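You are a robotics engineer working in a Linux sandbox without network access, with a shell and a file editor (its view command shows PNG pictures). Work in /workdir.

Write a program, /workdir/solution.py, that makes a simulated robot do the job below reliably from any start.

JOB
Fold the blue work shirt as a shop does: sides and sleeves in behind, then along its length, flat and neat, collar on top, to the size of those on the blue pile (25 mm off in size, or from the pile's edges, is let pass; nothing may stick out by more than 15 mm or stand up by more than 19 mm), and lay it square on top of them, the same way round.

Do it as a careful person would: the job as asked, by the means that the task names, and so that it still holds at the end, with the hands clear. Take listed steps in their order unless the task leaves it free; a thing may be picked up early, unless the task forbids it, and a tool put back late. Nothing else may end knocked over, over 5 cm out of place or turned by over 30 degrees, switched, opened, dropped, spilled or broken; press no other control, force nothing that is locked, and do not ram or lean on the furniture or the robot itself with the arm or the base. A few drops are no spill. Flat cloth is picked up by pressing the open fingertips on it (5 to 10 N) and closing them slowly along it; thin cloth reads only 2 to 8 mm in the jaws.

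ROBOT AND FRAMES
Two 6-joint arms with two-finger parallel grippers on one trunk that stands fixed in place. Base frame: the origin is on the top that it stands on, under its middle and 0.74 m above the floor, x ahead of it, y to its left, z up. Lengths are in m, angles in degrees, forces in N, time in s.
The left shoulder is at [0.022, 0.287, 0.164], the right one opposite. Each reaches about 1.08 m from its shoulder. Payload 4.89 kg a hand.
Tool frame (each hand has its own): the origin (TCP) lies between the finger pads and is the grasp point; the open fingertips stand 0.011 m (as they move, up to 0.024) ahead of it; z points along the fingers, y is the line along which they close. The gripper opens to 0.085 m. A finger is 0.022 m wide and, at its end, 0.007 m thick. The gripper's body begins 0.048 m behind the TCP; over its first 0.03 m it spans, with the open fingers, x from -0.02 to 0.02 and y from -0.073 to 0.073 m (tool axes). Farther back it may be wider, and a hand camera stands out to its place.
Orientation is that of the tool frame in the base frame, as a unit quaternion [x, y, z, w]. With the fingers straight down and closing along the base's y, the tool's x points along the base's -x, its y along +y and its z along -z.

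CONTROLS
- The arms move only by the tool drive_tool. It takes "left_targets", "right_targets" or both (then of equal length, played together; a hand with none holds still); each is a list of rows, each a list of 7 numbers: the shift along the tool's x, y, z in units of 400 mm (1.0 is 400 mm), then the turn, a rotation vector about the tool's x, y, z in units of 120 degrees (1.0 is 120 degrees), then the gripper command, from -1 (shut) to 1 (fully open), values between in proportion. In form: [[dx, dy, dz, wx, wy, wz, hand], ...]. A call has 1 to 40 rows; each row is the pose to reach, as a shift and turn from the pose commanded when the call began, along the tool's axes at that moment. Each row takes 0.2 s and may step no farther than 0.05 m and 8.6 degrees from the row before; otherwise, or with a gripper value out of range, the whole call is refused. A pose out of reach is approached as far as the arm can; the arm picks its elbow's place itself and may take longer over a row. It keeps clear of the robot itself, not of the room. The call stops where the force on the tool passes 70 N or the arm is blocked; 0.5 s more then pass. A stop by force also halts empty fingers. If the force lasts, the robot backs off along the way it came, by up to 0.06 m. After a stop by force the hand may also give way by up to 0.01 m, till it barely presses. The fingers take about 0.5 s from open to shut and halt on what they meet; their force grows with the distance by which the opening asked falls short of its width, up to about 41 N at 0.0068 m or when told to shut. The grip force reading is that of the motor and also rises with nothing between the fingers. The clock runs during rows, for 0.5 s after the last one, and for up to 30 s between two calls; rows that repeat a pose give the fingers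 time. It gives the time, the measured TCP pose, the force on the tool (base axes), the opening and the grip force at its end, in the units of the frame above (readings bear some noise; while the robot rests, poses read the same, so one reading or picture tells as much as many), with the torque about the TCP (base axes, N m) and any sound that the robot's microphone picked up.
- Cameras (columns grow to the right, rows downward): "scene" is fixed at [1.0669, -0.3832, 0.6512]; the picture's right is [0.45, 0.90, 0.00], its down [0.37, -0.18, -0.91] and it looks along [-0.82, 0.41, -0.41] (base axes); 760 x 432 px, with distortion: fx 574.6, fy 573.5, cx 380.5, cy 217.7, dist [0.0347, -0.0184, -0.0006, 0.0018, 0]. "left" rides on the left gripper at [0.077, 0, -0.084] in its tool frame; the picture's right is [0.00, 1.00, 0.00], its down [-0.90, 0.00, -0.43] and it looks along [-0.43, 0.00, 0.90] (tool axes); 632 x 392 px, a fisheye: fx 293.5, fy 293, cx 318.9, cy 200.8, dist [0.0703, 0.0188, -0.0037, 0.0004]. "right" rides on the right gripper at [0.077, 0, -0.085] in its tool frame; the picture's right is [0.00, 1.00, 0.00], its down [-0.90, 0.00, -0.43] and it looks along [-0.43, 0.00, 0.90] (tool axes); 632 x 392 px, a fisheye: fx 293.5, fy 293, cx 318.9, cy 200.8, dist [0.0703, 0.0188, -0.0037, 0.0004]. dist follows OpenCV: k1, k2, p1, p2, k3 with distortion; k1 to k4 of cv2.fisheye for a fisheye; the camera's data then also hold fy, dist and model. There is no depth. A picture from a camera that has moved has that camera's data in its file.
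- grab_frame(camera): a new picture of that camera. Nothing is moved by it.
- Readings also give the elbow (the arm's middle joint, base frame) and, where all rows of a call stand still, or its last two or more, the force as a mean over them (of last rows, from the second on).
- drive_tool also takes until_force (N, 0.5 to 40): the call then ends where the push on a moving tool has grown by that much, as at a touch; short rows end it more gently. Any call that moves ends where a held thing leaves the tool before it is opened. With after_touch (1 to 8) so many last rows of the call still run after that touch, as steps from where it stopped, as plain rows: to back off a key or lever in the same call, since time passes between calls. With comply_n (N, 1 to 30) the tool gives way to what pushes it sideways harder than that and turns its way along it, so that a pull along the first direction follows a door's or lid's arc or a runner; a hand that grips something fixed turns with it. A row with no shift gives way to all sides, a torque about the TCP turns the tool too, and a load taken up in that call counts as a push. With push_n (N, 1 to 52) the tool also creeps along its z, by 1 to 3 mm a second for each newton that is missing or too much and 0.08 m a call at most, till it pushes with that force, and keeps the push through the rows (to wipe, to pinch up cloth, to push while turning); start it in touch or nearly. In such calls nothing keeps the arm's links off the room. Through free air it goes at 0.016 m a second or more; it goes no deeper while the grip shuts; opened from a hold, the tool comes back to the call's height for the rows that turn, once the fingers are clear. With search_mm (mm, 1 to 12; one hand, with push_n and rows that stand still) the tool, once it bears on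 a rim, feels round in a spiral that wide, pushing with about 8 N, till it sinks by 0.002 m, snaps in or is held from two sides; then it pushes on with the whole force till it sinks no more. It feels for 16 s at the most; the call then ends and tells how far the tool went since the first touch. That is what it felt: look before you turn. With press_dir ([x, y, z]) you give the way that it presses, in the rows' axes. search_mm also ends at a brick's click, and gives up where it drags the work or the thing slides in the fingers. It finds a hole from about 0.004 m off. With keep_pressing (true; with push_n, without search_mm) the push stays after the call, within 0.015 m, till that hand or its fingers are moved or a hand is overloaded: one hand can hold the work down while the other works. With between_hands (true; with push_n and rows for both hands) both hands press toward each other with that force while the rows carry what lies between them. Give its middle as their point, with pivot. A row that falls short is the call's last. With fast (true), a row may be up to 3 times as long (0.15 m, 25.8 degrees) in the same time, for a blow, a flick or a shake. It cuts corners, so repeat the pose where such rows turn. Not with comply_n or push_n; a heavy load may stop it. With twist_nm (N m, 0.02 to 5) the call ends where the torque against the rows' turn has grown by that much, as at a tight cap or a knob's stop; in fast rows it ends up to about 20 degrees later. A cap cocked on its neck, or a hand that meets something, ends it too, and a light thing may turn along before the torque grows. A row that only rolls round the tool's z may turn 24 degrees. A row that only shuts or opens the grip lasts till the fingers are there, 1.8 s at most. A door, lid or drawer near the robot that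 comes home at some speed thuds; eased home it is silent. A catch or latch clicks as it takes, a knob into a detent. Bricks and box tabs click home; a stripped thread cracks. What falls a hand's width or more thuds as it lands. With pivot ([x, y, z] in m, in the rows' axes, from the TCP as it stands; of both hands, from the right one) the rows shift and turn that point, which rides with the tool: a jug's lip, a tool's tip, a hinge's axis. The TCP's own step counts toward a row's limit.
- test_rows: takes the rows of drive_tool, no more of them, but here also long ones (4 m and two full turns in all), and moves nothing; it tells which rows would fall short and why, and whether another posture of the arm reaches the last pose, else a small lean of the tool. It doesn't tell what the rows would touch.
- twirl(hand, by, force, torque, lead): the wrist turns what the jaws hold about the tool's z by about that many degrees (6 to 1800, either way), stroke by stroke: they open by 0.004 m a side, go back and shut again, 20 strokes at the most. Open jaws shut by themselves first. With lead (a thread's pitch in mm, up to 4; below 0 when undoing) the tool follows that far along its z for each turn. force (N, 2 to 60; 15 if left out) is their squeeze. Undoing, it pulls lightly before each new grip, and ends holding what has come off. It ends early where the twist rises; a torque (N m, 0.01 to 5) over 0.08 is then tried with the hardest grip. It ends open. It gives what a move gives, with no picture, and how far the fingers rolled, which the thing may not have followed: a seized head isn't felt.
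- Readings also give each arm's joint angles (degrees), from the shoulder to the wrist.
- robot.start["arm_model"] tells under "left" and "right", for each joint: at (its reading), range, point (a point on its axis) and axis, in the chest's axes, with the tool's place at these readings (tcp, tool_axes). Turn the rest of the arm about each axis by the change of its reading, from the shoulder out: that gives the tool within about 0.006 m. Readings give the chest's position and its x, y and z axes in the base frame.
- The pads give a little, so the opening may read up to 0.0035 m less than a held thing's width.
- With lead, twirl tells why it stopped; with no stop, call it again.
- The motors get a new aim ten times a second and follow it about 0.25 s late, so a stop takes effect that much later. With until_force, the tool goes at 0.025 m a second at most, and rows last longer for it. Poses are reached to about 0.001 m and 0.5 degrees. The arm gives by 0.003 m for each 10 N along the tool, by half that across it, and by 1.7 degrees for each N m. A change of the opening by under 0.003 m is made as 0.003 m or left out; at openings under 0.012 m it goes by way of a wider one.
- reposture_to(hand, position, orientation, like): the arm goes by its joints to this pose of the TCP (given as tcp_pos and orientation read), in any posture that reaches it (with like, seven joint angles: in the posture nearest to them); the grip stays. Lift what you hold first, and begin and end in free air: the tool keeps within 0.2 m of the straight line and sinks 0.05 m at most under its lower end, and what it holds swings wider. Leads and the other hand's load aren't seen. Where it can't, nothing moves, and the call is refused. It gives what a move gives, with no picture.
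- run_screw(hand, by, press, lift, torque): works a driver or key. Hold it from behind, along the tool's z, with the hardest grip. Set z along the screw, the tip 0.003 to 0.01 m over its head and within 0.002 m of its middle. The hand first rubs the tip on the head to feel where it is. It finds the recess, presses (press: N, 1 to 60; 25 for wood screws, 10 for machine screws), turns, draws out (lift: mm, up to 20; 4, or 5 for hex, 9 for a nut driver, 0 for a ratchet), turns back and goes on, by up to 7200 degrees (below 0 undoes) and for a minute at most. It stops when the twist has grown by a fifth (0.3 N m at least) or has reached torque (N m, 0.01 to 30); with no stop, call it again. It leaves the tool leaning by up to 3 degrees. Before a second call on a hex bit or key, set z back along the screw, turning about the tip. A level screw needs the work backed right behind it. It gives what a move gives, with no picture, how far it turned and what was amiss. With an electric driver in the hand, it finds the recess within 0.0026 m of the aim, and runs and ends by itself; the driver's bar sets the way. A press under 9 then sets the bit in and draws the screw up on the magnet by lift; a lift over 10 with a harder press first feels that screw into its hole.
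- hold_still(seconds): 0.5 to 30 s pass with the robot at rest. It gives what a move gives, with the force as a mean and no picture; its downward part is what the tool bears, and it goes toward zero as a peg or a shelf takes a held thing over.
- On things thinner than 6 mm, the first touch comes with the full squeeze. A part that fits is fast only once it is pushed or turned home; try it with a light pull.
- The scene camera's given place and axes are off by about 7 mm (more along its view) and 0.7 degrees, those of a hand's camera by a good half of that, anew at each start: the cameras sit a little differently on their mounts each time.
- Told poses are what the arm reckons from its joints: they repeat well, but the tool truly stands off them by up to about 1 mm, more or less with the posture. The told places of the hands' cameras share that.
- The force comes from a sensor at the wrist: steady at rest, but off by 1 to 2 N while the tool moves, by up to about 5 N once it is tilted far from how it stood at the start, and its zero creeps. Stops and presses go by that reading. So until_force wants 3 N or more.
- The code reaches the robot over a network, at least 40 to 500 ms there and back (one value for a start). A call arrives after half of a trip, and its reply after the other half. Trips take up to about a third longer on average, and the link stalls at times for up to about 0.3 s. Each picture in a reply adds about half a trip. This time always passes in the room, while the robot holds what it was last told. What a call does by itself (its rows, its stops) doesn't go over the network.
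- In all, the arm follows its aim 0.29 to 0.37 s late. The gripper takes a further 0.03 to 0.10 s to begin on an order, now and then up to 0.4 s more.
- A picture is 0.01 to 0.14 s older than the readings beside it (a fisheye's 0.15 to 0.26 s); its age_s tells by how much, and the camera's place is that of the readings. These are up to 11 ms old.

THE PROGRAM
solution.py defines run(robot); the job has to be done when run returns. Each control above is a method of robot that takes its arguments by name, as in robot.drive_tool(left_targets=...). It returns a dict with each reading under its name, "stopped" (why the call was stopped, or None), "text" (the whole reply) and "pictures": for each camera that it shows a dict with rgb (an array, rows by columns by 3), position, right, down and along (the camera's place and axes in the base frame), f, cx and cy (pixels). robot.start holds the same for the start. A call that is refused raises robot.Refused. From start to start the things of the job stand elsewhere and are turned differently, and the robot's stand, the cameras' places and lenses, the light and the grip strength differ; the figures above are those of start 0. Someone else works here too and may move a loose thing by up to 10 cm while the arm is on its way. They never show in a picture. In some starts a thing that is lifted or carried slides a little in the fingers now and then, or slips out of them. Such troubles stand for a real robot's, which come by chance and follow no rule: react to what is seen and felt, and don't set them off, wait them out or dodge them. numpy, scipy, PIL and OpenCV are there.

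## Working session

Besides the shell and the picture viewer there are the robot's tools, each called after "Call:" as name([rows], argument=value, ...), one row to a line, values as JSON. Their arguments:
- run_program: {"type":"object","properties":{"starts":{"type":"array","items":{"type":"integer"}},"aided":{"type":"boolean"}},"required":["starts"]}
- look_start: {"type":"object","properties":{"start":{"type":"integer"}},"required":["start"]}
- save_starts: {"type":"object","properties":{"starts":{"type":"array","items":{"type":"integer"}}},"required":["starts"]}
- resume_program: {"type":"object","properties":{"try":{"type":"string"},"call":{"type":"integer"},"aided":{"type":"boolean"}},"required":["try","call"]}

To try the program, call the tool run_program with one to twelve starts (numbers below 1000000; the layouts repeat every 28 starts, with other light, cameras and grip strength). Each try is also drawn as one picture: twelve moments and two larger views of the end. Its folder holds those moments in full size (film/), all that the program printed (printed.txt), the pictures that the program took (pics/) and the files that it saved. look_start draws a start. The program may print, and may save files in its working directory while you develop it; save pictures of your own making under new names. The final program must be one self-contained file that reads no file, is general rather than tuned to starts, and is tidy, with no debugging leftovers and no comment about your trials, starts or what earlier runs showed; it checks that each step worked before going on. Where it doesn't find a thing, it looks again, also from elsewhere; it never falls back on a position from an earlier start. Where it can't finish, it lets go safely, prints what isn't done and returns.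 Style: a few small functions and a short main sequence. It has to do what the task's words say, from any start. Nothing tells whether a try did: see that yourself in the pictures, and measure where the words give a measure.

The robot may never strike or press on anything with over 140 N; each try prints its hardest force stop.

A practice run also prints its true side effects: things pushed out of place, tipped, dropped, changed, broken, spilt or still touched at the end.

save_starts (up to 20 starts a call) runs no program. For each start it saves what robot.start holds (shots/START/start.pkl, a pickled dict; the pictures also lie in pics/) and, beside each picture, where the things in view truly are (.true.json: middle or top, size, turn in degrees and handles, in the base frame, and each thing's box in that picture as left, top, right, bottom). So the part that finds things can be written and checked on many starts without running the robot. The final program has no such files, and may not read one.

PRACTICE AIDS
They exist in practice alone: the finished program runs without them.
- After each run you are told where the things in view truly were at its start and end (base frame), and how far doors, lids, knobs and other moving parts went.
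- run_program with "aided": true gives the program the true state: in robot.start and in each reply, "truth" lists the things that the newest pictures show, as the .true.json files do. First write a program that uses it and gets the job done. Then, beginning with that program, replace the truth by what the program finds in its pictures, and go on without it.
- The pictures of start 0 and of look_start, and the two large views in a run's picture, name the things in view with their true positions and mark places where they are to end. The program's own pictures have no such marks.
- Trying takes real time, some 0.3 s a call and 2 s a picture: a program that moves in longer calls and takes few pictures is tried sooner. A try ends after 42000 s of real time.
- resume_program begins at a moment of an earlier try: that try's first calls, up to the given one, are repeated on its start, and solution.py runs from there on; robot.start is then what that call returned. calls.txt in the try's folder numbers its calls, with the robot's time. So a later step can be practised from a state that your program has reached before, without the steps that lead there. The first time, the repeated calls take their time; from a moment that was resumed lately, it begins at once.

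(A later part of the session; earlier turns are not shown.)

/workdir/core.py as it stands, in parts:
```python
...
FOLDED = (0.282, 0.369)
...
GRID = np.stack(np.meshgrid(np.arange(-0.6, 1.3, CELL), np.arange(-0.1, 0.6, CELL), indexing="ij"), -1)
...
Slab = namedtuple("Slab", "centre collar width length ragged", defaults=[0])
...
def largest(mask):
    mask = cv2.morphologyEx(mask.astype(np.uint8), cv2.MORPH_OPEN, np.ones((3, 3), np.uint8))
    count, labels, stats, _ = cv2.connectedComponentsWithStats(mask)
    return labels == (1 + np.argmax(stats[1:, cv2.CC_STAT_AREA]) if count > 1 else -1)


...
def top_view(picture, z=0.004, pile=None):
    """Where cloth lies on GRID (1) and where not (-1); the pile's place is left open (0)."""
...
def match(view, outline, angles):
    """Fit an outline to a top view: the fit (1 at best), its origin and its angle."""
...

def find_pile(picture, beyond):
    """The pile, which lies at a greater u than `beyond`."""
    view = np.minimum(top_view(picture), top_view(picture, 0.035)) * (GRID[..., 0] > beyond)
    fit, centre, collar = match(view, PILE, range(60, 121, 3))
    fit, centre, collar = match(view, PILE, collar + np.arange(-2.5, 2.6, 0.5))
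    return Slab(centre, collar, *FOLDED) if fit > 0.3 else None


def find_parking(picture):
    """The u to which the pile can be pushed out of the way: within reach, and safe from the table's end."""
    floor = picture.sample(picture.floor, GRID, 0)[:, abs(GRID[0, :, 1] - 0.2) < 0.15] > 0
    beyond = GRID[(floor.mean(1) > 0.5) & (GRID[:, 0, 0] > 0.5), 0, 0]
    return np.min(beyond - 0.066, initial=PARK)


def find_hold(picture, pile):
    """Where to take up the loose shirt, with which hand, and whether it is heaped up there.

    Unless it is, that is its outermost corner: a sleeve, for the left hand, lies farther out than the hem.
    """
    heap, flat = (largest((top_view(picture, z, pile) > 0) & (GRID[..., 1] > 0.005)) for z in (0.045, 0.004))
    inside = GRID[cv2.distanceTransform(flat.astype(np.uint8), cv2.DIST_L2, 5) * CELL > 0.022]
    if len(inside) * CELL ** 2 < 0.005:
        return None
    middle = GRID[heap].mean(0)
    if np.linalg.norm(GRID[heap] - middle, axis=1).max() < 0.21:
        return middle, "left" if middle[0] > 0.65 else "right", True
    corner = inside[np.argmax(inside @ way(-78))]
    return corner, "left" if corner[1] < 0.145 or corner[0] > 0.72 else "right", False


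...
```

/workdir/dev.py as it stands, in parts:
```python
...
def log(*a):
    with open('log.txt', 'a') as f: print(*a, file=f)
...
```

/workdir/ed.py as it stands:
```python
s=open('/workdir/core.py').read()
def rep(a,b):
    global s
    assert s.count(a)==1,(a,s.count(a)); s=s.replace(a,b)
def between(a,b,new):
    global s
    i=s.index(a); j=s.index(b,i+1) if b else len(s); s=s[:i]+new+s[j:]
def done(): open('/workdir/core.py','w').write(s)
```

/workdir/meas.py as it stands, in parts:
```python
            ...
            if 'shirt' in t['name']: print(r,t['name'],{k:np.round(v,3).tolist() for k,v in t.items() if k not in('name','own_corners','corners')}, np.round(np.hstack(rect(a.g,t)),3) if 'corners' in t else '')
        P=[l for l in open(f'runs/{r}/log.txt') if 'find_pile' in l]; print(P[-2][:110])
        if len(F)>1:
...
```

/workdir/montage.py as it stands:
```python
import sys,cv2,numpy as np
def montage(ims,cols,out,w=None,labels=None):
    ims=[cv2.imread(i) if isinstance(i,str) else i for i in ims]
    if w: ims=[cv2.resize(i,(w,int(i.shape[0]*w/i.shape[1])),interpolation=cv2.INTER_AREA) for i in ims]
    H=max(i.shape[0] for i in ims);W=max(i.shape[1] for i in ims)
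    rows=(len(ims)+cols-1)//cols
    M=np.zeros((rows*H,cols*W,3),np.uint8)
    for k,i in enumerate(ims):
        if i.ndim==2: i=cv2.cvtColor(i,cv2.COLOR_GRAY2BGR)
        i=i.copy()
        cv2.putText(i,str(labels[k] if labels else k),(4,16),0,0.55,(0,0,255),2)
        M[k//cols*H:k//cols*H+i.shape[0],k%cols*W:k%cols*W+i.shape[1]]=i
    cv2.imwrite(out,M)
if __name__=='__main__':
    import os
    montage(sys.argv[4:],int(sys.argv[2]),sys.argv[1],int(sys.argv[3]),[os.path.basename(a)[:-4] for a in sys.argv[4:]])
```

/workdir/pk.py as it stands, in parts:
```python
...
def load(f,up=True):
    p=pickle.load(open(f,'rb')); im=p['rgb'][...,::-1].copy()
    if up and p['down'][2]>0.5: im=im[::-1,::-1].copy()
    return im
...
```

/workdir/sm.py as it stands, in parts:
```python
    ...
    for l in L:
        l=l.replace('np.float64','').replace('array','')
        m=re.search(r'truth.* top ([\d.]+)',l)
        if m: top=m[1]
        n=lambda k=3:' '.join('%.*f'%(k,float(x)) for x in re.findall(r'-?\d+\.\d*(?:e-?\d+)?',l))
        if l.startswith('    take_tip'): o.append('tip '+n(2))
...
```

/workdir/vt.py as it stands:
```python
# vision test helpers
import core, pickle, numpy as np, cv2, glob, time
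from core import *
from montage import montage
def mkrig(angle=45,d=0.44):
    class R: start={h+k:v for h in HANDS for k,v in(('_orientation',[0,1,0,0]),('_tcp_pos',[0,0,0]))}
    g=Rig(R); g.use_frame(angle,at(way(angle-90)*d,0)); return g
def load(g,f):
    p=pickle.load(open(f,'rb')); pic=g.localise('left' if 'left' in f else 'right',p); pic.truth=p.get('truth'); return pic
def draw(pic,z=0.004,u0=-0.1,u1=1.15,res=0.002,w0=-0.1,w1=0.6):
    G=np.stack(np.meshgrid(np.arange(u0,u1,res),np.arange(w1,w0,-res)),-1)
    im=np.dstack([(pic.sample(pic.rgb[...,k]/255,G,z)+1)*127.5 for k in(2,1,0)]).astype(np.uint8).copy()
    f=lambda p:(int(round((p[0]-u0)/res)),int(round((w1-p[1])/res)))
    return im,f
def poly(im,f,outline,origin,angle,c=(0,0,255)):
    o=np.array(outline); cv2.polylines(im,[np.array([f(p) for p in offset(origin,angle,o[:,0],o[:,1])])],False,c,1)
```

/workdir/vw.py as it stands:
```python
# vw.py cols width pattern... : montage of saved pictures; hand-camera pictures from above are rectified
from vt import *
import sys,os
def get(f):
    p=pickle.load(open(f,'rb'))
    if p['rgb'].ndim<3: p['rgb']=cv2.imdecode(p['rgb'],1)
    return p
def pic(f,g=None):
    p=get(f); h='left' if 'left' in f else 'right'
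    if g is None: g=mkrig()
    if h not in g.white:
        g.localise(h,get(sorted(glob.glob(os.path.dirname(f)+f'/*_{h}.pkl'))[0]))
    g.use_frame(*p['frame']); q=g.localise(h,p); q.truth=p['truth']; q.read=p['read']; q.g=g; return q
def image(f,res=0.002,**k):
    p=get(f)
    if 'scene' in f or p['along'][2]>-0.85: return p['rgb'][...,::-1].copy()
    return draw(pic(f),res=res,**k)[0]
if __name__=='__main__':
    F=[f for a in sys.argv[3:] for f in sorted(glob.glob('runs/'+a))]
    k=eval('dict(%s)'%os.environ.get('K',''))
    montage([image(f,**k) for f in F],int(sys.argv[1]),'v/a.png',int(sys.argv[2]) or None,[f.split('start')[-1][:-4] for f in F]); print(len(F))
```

```bash
cd /workdir && cat > t13.py <<'E'
from vw import *
import re
ims=[];names=[]
for d in sorted(glob.glob('runs/02[1-3]*')):
    L=open(d+'/log.txt').read().split('\n')
    sp=sorted(glob.glob(d+'/*seek_pile_left.pkl'))
    park=find_parking(pic(sp[0])) if sp else None
    pile=None
    for l in L:
        if 'find_pile' in l and 'Slab' in l:
            v=[float(x) for x in re.findall(r'-?\d+\.\d*',l.replace('np.float64',''))]; pile=Slab(np.array(v[:2]),v[2],*FOLDED)
        m=re.match(r'(\d+) look left .*pick_up',l)
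        if m:
            f=glob.glob(d+'/%03d_*_left.pkl'%int(m[1]))[0]; p=pic(f)
            r=find_hold(p,pile)
            heap=largest((top_view(p,0.045,pile)>0)&(GRID[...,1]>0.005)); rad=np.linalg.norm(GRID[heap]-GRID[heap].mean(0),axis=1).max()
            print(f,park and round(park,3),round(rad,3),r)
            if r and not r[2]:
                im,fn=draw(p,res=0.003); cv2.circle(im,fn(r[0]),5,(0,0,255) if r[1]=='left' else (0,255,0),2); ims.append(im); names.append(f[9:22])
montage(ims,3,'v/a.png',None,names)
E
python t13.py
```

```text
runs/021_start196/016_spread_left.pkl 0.955 0.149 (array([0.16896259, 0.23806261]), 'right', True)
runs/021_start197/016_spread_left.pkl 0.955 0.15 (array([0.18723756, 0.23387979]), 'right', True)
runs/021_start198/016_spread_left.pkl 0.955 0.144 (array([0.21911838, 0.18592523]), 'right', True)
runs/021_start199/016_spread_left.pkl 0.955 0.148 (array([0.21779128, 0.18239545]), 'right', True)
runs/021_start202/016_spread_left.pkl 0.955 0.145 (array([0.31445604, 0.17332173]), 'right', True)
runs/021_start207/016_spread_left.pkl 0.955 0.145 (array([0.22388805, 0.2144193 ]), 'right', True)
runs/022_start224/016_spread_left.pkl 0.955 0.148 (array([0.16609698, 0.23999258]), 'right', True)
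runs/022_start225/016_spread_left.pkl 0.955 0.149 (array([0.18747861, 0.22730983]), 'right', True)
runs/022_start228/016_spread_left.pkl 0.955 0.142 (array([0.26588135, 0.25240028]), 'right', True)
runs/022_start231/016_spread_left.pkl 0.955 0.148 (array([0.19853999, 0.20845768]), 'right', True)
runs/022_start233/016_spread_left.pkl 0.955 0.144 (array([0.34316748, 0.18426881]), 'right', True)
runs/022_start233/040_spread_left.pkl 0.955 0.38 (array([0.558, 0.236]), 'right', False)
runs/022_start233/070_spread_left.pkl 0.955 0.357 (array([0.642, 0.032]), 'left', False)
runs/022_start233/095_spread_left.pkl 0.955 0.385 (array([0.687, 0.026]), 'left', False)
runs/022_start234/016_spread_left.pkl 0.955 0.156 (array([0.12599605, 0.15697894]), 'right', True)
runs/022_start234/045_spread_left.pkl 0.955 0.366 (array([0.612, 0.143]), 'left', False)
runs/022_start234/065_spread_left.pkl 0.955 0.243 (array([0.78 , 0.026]), 'left', False)
runs/022_start234/071_spread_left.pkl 0.955 0.242 (array([0.78 , 0.026]), 'left', False)
runs/023_start266/016_spread_left.pkl 0.955 0.156 (array([0.14248494, 0.14005746]), 'right', True)
runs/023_start266/095_spread_left.pkl 0.955 0.134 (array([0.22213623, 0.23706186]), 'right', True)
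runs/023_start266/149_spread_left.pkl 0.955 0.385 (array([0.783, 0.314]), 'left', False)
runs/023_start266/155_spread_left.pkl 0.955 0.383 (array([0.783, 0.314]), 'left', False)
runs/023_start267/016_spread_left.pkl 0.955 0.146 (array([0.23053996, 0.16986102]), 'right', True)
runs/023_start267/085_spread_left.pkl 0.955 0.211 (array([0.306, 0.047]), 'left', False)
runs/023_start267/110_spread_left.pkl 0.955 0.4 (array([0.525, 0.098]), 'left', False)
runs/023_start268/016_spread_left.pkl 0.955 0.146 (array([0.26701348, 0.17700776]), 'right', True)
runs/023_start268/056_spread_left.pkl 0.955 0.336 (array([0.732, 0.047]), 'left', False)
runs/023_start268/091_spread_left.pkl 0.955 0.393 (array([0.591, 0.026]), 'left', False)
runs/023_start270/016_spread_left.pkl 0.955 0.159 (array([0.11249353, 0.17112069]), 'right', True)
runs/023_start271/016_spread_left.pkl 0.955 0.148 (array([0.18102332, 0.20271067]), 'right', True)
runs/023_start272/016_spread_left.pkl 0.955 0.141 (array([0.23038292, 0.19044761]), 'right', True)
runs/023_start272/073_spread_left.pkl 0.955 0.21 (array([0.20402139, 0.22767394]), 'right', True)
runs/023_start274/016_spread_left.pkl 0.939 0.157 (array([0.10485431, 0.1975402 ]), 'right', True)
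runs/023_start274/146_spread_left.pkl 0.939 0.135 (array([0.2222606, 0.2266455]), 'right', True)
runs/023_start274/180_spread_left.pkl 0.939 0.377 (array([0.6  , 0.134]), 'left', False)
runs/023_start275/016_spread_left.pkl 0.955 0.15 (array([0.16253218, 0.21233396]), 'right', True)
runs/023_start278/016_spread_left.pkl 0.955 0.145 (array([0.28118288, 0.15514806]), 'right', True)
```

View /workdir/v/a.png

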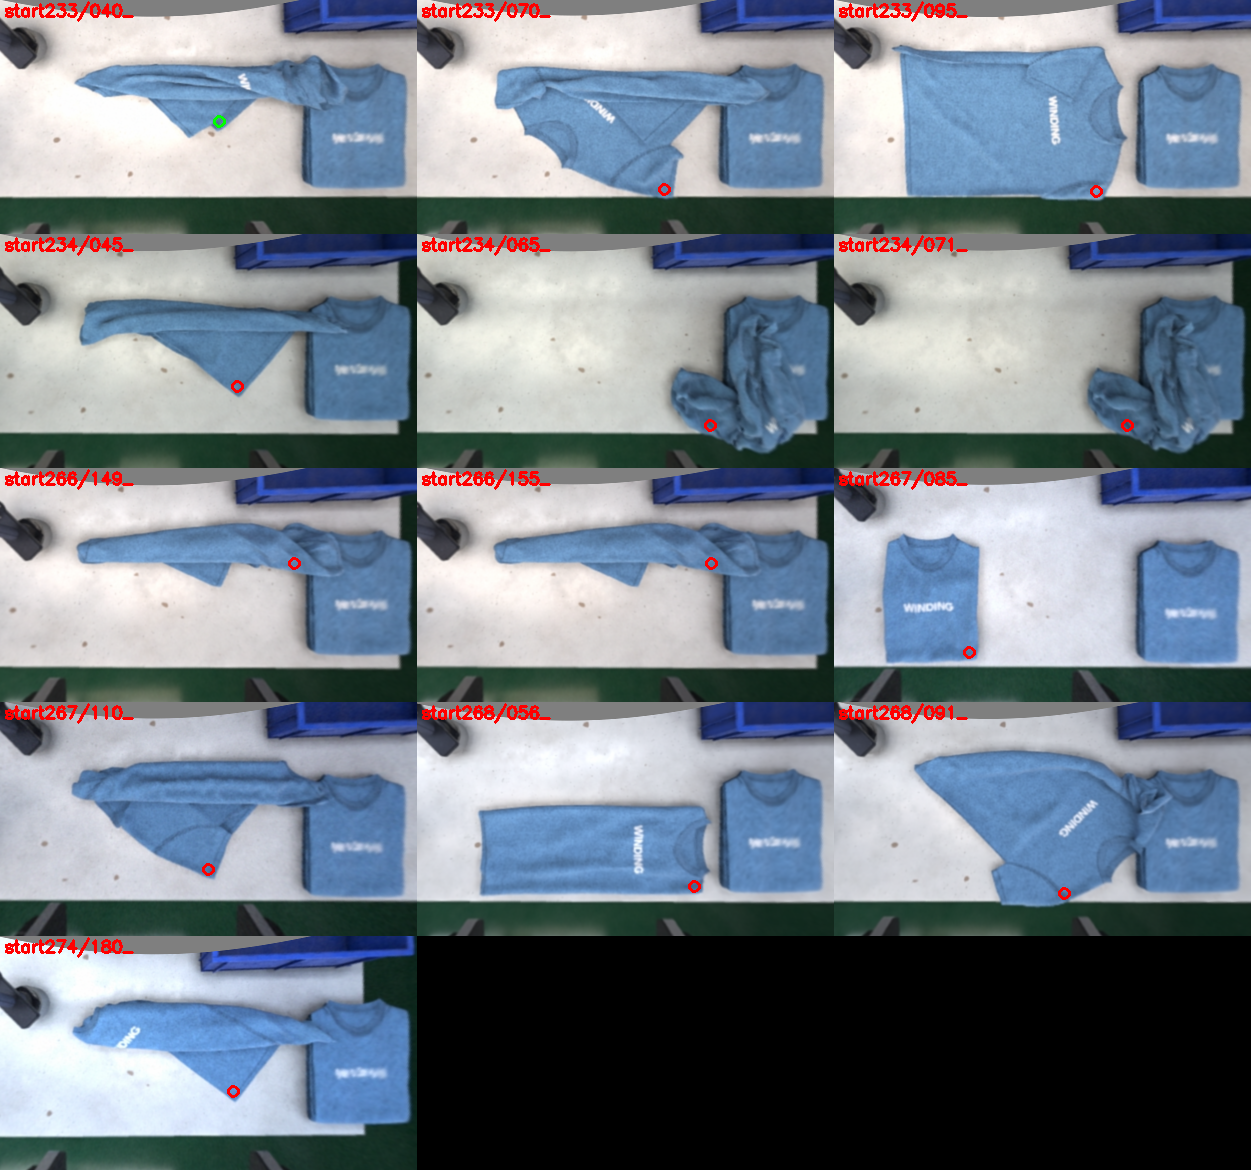

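```bash
cd /workdir && python - <<'E'
from ed import *
rep('corner[1] < 0.145','corner[1] < 0.117')
done()
E
cat mock.py; cat kin.py; cat fakes.py; ls shots; ls shots/5 shots/5/pics
```

```text
# kinematic dry run of core.py: rows, reach, clearance; no cloth
import numpy as np,pickle,kin,json,sys,inspect,importlib
from scipy.spatial.transform import Rotation as Rot
import core
from core import *
from t10 import TH
class Mock:
    class Refused(Exception): pass
    def __init__(s,i,angle,d):
        s.start=pickle.load(open(f'/workdir/shots/{i}/start.pkl','rb'))
        s.st={k:v for k,v in s.start.items()}; s.st['stopped']=None; s.n=0; s.d=d; s.angle=angle; s.times={}
        s.cmd={h:(np.array(s.st[h+'_tcp_pos']),Rot.from_quat(s.st[h+'_orientation'])) for h in HANDS}
    def where(s): return '>'.join(f'{f.function}:{f.lineno}' for f in inspect.stack(0)[::-1] if f.filename.endswith('core.py') and f.function not in('run','move','play'))
    def drive_tool(s,**kw):
        s.n+=1; paths={h:[s.cmd[h]] for h in HANDS}; w=s.where()
        for h in HANDS:
            rows=kw.get(h+'_targets')
            if not rows: continue
            assert len(rows)<=40
            p,R=s.cmd[h]
            path=[(p,R)]+[(p+R.apply(np.array(r[:3])*.4),R*Rot.from_rotvec(np.array(r[3:6])*120,degrees=True)) for r in rows]
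            m=3 if kw.get('fast') else 1
            for a,b in zip(path,path[1:]):
                if not(np.linalg.norm(a[0]-b[0])<=0.05*m and np.degrees((a[1].inv()*b[1]).magnitude())<=8.6*m): print('STEP',w,h,np.linalg.norm(a[0]-b[0]),np.degrees((a[1].inv()*b[1]).magnitude()))
            if 'until_force' in kw: path=path[:max(2,int(len(path)*(1 if 'slide' in w else 0.65)))]
            bad=kin.check(h,path); paths[h]=path
            if bad: print('BAD',w,h,bad[:2],len(bad),'of',len(rows))
            s.cmd[h]=path[-1]
            s.st[h+'_tcp_pos']=list(path[-1][0]);s.st[h+'_orientation']=list(path[-1][1].as_quat()); n=len(path)-1
            s.st[h+'_gripper_width']=max(0.004,(rows[-1][6]+1)/2*0.085)
        if s.n>=getattr(core,'FROM',0) and s.n<=getattr(core,'TO',999): s.clear(paths,n,w)
        s.st['stopped']='fault' if s.n==getattr(core,'FAULT',0) else None
        if s.st['stopped']: print('   fault at',w)
        s.st['time_s']+=0.2*n+0.8
        k='>'.join(x.split(':')[0] for x in w.split('>')[:2]); s.times[k]=s.times.get(k,0)+0.2*n+0.8
        return dict(s.st)
    def clear(s,paths,n,where):
        worst={}
        for i in range(1,n+1):
            B={h:kin.balls(h,*P[min(i,len(P)-1)]) for h,P in paths.items()}
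            if any(b is None for b in B.values()): continue
            a,b=B['left'],B['right']
            M=kin.gaps(*[kin.caps(h,*P[min(i,len(P)-1)]) for h,P in paths.items()])-TH; ii,jj=np.unravel_index(M.argmin(),M.shape); c={'arms '+kin.NAMES[ii]+'-'+kin.NAMES[jj]:M.min()+0.02}
            for h,b in B.items():
                c['pole '+h]=(np.hypot(b[:,0]+0.05,b[:,1])-b[:,3]-np.where(b[:,2]-b[:,3]<0.11,0.06,0.02)).min()
                c['table '+h]=(b[:,2]-b[:,3]).min()+0.015
                u=b[:,:2]@way(s.angle); w=b[:,:2]@way(s.angle+90)+s.d
                c['crate '+h]=(np.linalg.norm(np.maximum([0.62-u,0.52-w,b[:,2]-0.16],0),axis=0)-b[:,3]).min()
                c['rail '+h]=(np.hypot(np.maximum(0.86-w,0),np.maximum(0.75-b[:,2],0))-b[:,3]).min()
                c['self '+h]=(np.linalg.norm(b[:10,None,:3]-b[None,28:,:3],axis=2)-b[:10,None,3]-b[None,28:,3]).min()
            for k,v in c.items():
                if v<0.02 and v<worst.get(k,(9,))[0]: worst[k]=(round(float(v),3),i)
        if worst: print('NEAR',where,worst,'of',n)
    def hold_still(s,seconds): s.st['time_s']+=seconds; return dict(s.st)
D={0:.40,1:.435,2:.45,3:.445,4:.45,5:.5,6:.39,7:.40,8:.445,9:.455,10:.40,11:.495,15:.51,22:.39}
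def dry(i):
    ang=90 if i==5 else 45; m=Mock(i,ang,D[i]); S={'pile':Slab(np.array([getattr(core,'HOME',0.6),0.23]),98,*FOLDED),'n':0}
    import fakes; importlib.reload(fakes); fakes.patch(core,m,S)
    core.run(m); print('start',i,'calls',m.n,'time',round(m.st['time_s']),{k:round(v) for k,v in m.times.items()})
if __name__=='__main__':
    import os
    for i in sys.argv[1:]: importlib.reload(core); vars(core).update(eval('dict(%s)'%os.environ.get('K',''))); dry(int(i))
import numpy as np
from scipy.spatial.transform import Rotation as Rot
LIM=np.array([[-170,170],[-95,112],[2,164],[-66,273],[-170,170],[-175,175]])
def ik(hand,p,R,flip=False):
    """joint angles (6) and link points; None when out of reach"""
    m=np.array([1,-1,1.]) if hand=='left' else np.ones(3)
    M=R.as_matrix(); z=M[:,2]*m; x=M[:,0]*m
    B=np.array([0.06,-0.42,0.164]); W=np.asarray(p)*m-0.242*z-B
    d=np.hypot(W[0],W[1])
    if d<0.135: return None
    q1=np.arctan2(W[1],W[0])-np.arcsin(0.134/d)
    f=np.array([np.cos(q1),np.sin(q1),0]); l=np.array([-f[1],f[0],0]); up=np.array([0,0,1.])
    k=np.cross(z,l); n=np.linalg.norm(k); k=k/n*(-1 if flip else 1)
    q5=np.arctan2(n*(-1 if flip else 1),z@l)
    W1=W-0.1*k; r,h=W1@f,W1[2]
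    c=(r*r+h*h-0.425**2-0.392**2)/(2*0.425*0.392)
    if abs(c)>1: return None
    q3=np.arccos(c); q2=np.arctan2(r,h)-np.arctan2(0.392*np.sin(q3),0.425+0.392*c)
    q4=q2+q3+np.pi/2-np.arctan2(k@f,k[2]); q4=(q4+np.radians(76))%(2*np.pi)-np.radians(76)
    q6=np.arctan2(np.cross(-k,x)@z,-k@x)
    E=0.425*(np.sin(q2)*f+np.cos(q2)*up)
    pts=np.array([0.138*l,E+0.138*l,E+0.007*l,W1-0.127*l,W1,W,W+0.1*z,W+0.2*z,W+0.242*z,W+0.158*z+0.077*x])+B
    return np.degrees([q1,q2,q3,q4,q5,q6]),pts*m
def check(hand,path):
    out=[];prev=None
    for i,(p,R,*_) in enumerate(path):
        s=ik(hand,p,R)
        if s is None: out.append((i,'reach'));continue
        q=s[0]
        if ((q<LIM[:,0]+3)|(q>LIM[:,1]-3)).any() or q[4]<12: out.append((i,'limit',np.round(q)))
        if prev is not None and np.abs(q-prev).max()>30: out.append((i,'jump',np.round(q-prev)))
        prev=q
    return out
def balls(hand,p,R):
    s=ik(hand,p,R)
    if s is None: return None
    P=s[1]; out=[]
    for i,j,r,n in[(0,1,0.055,10),(2,3,0.045,10),(3,4,0.05,4),(4,5,0.05,4),(5,6,0.045,4),(6,7,0.04,3)]:
        out+=[[*(P[i]+t*(P[j]-P[i])),r] for t in np.linspace(0,1,n)]
    out[-1][3]=0.025
    y=R.apply([0,1,0]); z=R.apply([0,0,1])
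    out+=[[*P[9],0.025],[*(p-0.06*z+0.045*y),0.02],[*(p-0.06*z-0.045*y),0.02]]
    return np.array(out)
NAMES=['shoulder','ujoint','upper','elbow','fore','w1','w2','w3','eef','grip','cam','fingers']
def caps(hand,p,R):
    s=ik(hand,p,R)
    if s is None: return None
    P=s[1]; n=lambda v:v/np.linalg.norm(v)
    B=np.array([0.06,0.42*(1 if hand=='left' else -1),0.164]); l=n(P[0]-B); a=n(P[1]-P[0]); f=n(P[3]-P[2]); k=n(P[5]-P[4]); z=R.apply([0,0,1]); y=R.apply([0,1,0])
    S=[(B-[0,0,0.1],B+[0,0,0.02],.06),(P[0]-.1*l,P[0]+.02*l,.06),(P[0],P[0]+.4*a,.05),(P[2]+.02*l,P[2]+.14*l,.055),(P[2]+.01*f,P[2]+.39*f,.038),
       (P[3]-.02*l,P[3]+.12*l,.04),(P[4]-.01*k,P[4]+.11*k,.04),(P[5]-.02*z,P[5]+.06*z,.04),(P[5]+.06*z,P[5]+.1*z,.04),(P[6],P[6]+.06*z,.04),(P[9],P[9],.025),(p-0.05*z+0.04*y,p-0.05*z-0.04*y,0.02)]
    return np.array([[[*(u+t*(v-u)),r] for t in np.linspace(0,1,14)] for u,v,r in S])
def gaps(a,b):
    return (np.linalg.norm(a[:,None,:,None,:3]-b[None,:,None,:,:3],axis=4)-a[:,None,:,None,3]-b[None,:,None,:,3]).min((2,3))
if __name__=='__main__':
    from lib import down
    Q=Rot.from_quat
    print(ik('right',[0.4502,-0.019,0.7498],Q([0,0.866,0,0.5]))[0],'48.1, 2.8, 55.4, 107.3, 130.2, 29.1')
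    print(ik('left',[0.4498,0.5,0.35],Q([0.578,0.58,-0.406,0.406]))[0],'-54.0, 6.7, 92.4, 33.3, 56.3, -166.0')
    print(ik('left',[0.5429,0.1414,0.3293],Q([0,1,0,0]))[0],'16.1, 6.7, 85.5, 92.2, 90.0, 16.1')
    for h,s in(('right',-1),('left',1)):
      for xy in [(0.4,0),(0.35,0.15*s),(0.45,0.1*s),(0.6,-0.15)]:
        yaw=np.degrees(np.arctan2(xy[1]-0.42*s,xy[0]-.06))
        print(h,xy,[(t,round(max([z for z in np.arange(0,1.4,0.01) if ik(h,(*xy,z),down(yaw,t)) is not None]+[0]),2)) for t in(0,45,70,90,110,130)])
import numpy as np,inspect
def patch(c,m,S):
    class P:
        def __init__(s,pos): s.position=pos
    def look(rig,hand):
        t,R,_=rig.pose[hand]; return P(t+R.apply([0.077,0,-0.1]))
    c.Rig.look=look
    c.find_edge=lambda p:(m.angle,c.at(c.way(m.angle-90)*m.d,0))
    def find_pile(p,*a):
        for f in inspect.stack():
            if f.function=='slide_pile' and 'goal' in f.frame.f_locals: S['pile']=f.frame.f_locals['goal']
        return S['pile']
    c.find_pile=find_pile
    H=list(getattr(c,'HOLDS',[])); LEN=list(getattr(c,'LENS',[0.48]))
    c.find_hold=lambda p,pile:(np.array(H[0][0]),)+H.pop(0)[1:] if H else (np.array([0.2,0.2]),'right',True)
    c.find_parking=lambda p:0.955
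    def find_tip(p,holder):
        S['n']+=1; k=(S['n']-1)//2; r=holder+[0.03,0.03,-(LEN[k] if k<len(LEN) else 0.75)]-p.position; return r/np.linalg.norm(r)
    c.find_tip=find_tip
    sh=[None]*3*getattr(c,'NOSH',0)
    c.find_shoulder=lambda p,pile:sh.pop() if sh else (np.array([0.57,0.11]),-44)
    fl=[((np.array([0.14,0.06]),np.array([0.7,0.06])),False)]*getattr(c,'FLIPS',0)
    c.find_flat=lambda p,pile:fl.pop() if fl else ((np.array([0.12,0.1]),np.array([0.7,0.1])),True)
    def slab(u0,u1): return c.Slab(np.array([(u0+u1)/2,0.17]),0,0.28,u1-u0)
    def find_folded(p,pile,collar):
        L=[f.frame.f_locals['size'][1] for f in inspect.stack(0) if f.function=='seek_folded'][0]
        return slab(0.095,0.785) if L>0.5 else slab(0.03,0.395) if collar==0 else c.Slab(np.array([0.19,0.23]),90,0.285,0.365)
    c.find_folded=find_folded
    oh=[0.04]*getattr(c,'OVER',0)
    c.find_overhang=lambda *a:oh.pop() if oh else 0.005
0
1
10
11
12
13
14
15
16
17
18
19
2
20
21
22
23
24
25
26
27
3
4
5
6
7
8
9
shots/5:
pics
start.pkl

shots/5/pics:
000_left.json
000_left.png
000_left.true.json
000_right.json
000_right.png
000_right.true.json
000_scene.json
000_scene.png
000_scene.true.json
```

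Call:
look_start(start=5)

```text
time_s: 0.0
left_tcp_pos: [0.4507, 0.4814, 0.3106]
left_orientation: [0.0, 1.0, 0.0, 0.0]
left_wrist_force: [0.0, 0.0, 0.0]
left_torque: [0.0, 0.0, 0.0]
left_gripper_width: 0.0853
left_grip_force: 0.1
left_joint angles: [-28.8, -16.3, 0.0, 109.1, 92.8, 90.0, -28.7]
left_elbow: [-0.0412, 0.356, 0.5719]
right_tcp_pos: [0.4664, 0.0877, 0.3324]
right_orientation: [0.0, 1.0, 0.0, 0.0]
right_wrist_force: [0.0, 0.0, 0.0]
right_torque: [0.0, 0.0, 0.0]
right_gripper_width: 0.0853
right_grip_force: 0.1
right_joint angles: [39.4, 19.9, 0.0, 68.6, 88.4, 90.0, 39.4]
right_elbow: [0.1671, -0.3229, 0.5639]
chest position: [0.0, -0.0001, 0.1641]
chest axes: [[1.0, 0.0, 0.0], [0.0, 1.0, 0.0], [0.0, 0.0, 1.0]]
pictures: runs/025_start5/pics/000_scene.png, runs/025_start5/pics/000_right.png, runs/025_start5/pics/000_left.png
```

Call:
look_start(start=12)

```text
time_s: 0.0
left_tcp_pos: [0.5589, 0.5852, 0.3187]
left_orientation: [0.0, 1.0, -0.001, 0.0]
left_wrist_force: [0.0, 0.0, 0.0]
left_torque: [0.0, 0.0, 0.0]
left_gripper_width: 0.0853
left_grip_force: 0.0
left_joint angles: [-33.1, 2.3, 0.0, 91.7, 94.0, 90.0, -33.2]
left_elbow: [0.0779, 0.4241, 0.5891]
right_tcp_pos: [0.3844, 0.0576, 0.3238]
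right_orientation: [0.001, 1.0, 0.0, -0.001]
right_wrist_force: [0.0, 0.0, 0.0]
right_torque: [0.0, 0.0, 0.0]
right_gripper_width: 0.0853
right_grip_force: 0.1
right_joint angles: [42.4, 9.5, 0.0, 82.9, 92.4, 89.9, 42.5]
right_elbow: [0.1068, -0.367, 0.5829]
chest position: [-0.0001, -0.0, 0.164]
chest axes: [[1.0, 0.0, 0.0], [0.0, 1.0, 0.0], [0.0, 0.0, 1.0]]
pictures: runs/026_start12/pics/000_scene.png, runs/026_start12/pics/000_right.png, runs/026_start12/pics/000_left.png
```

```bash
cd /workdir && python - <<'E'
import cv2,json
from montage import montage
F=['runs/025_start5/pics/000_%s.png'%c for c in ('scene','left','right')]+['runs/026_start12/pics/000_%s.png'%c for c in ('scene','left','right')]
F=[F[i] for i in (0,3,1,4,2,5)]
montage([cv2.imread(f) for f in F],2,'v/a.png',760,F)
for i in (5,12):
    for t in json.load(open(f'shots/{i}/pics/000_scene.true.json')): print(i,{k:v for k,v in t.items() if k not in ('box',)})
E
```

```text
Traceback (most recent call last):
  File "<stdin>", line 7, in <module>
AttributeError: 'str' object has no attribute 'items'
```

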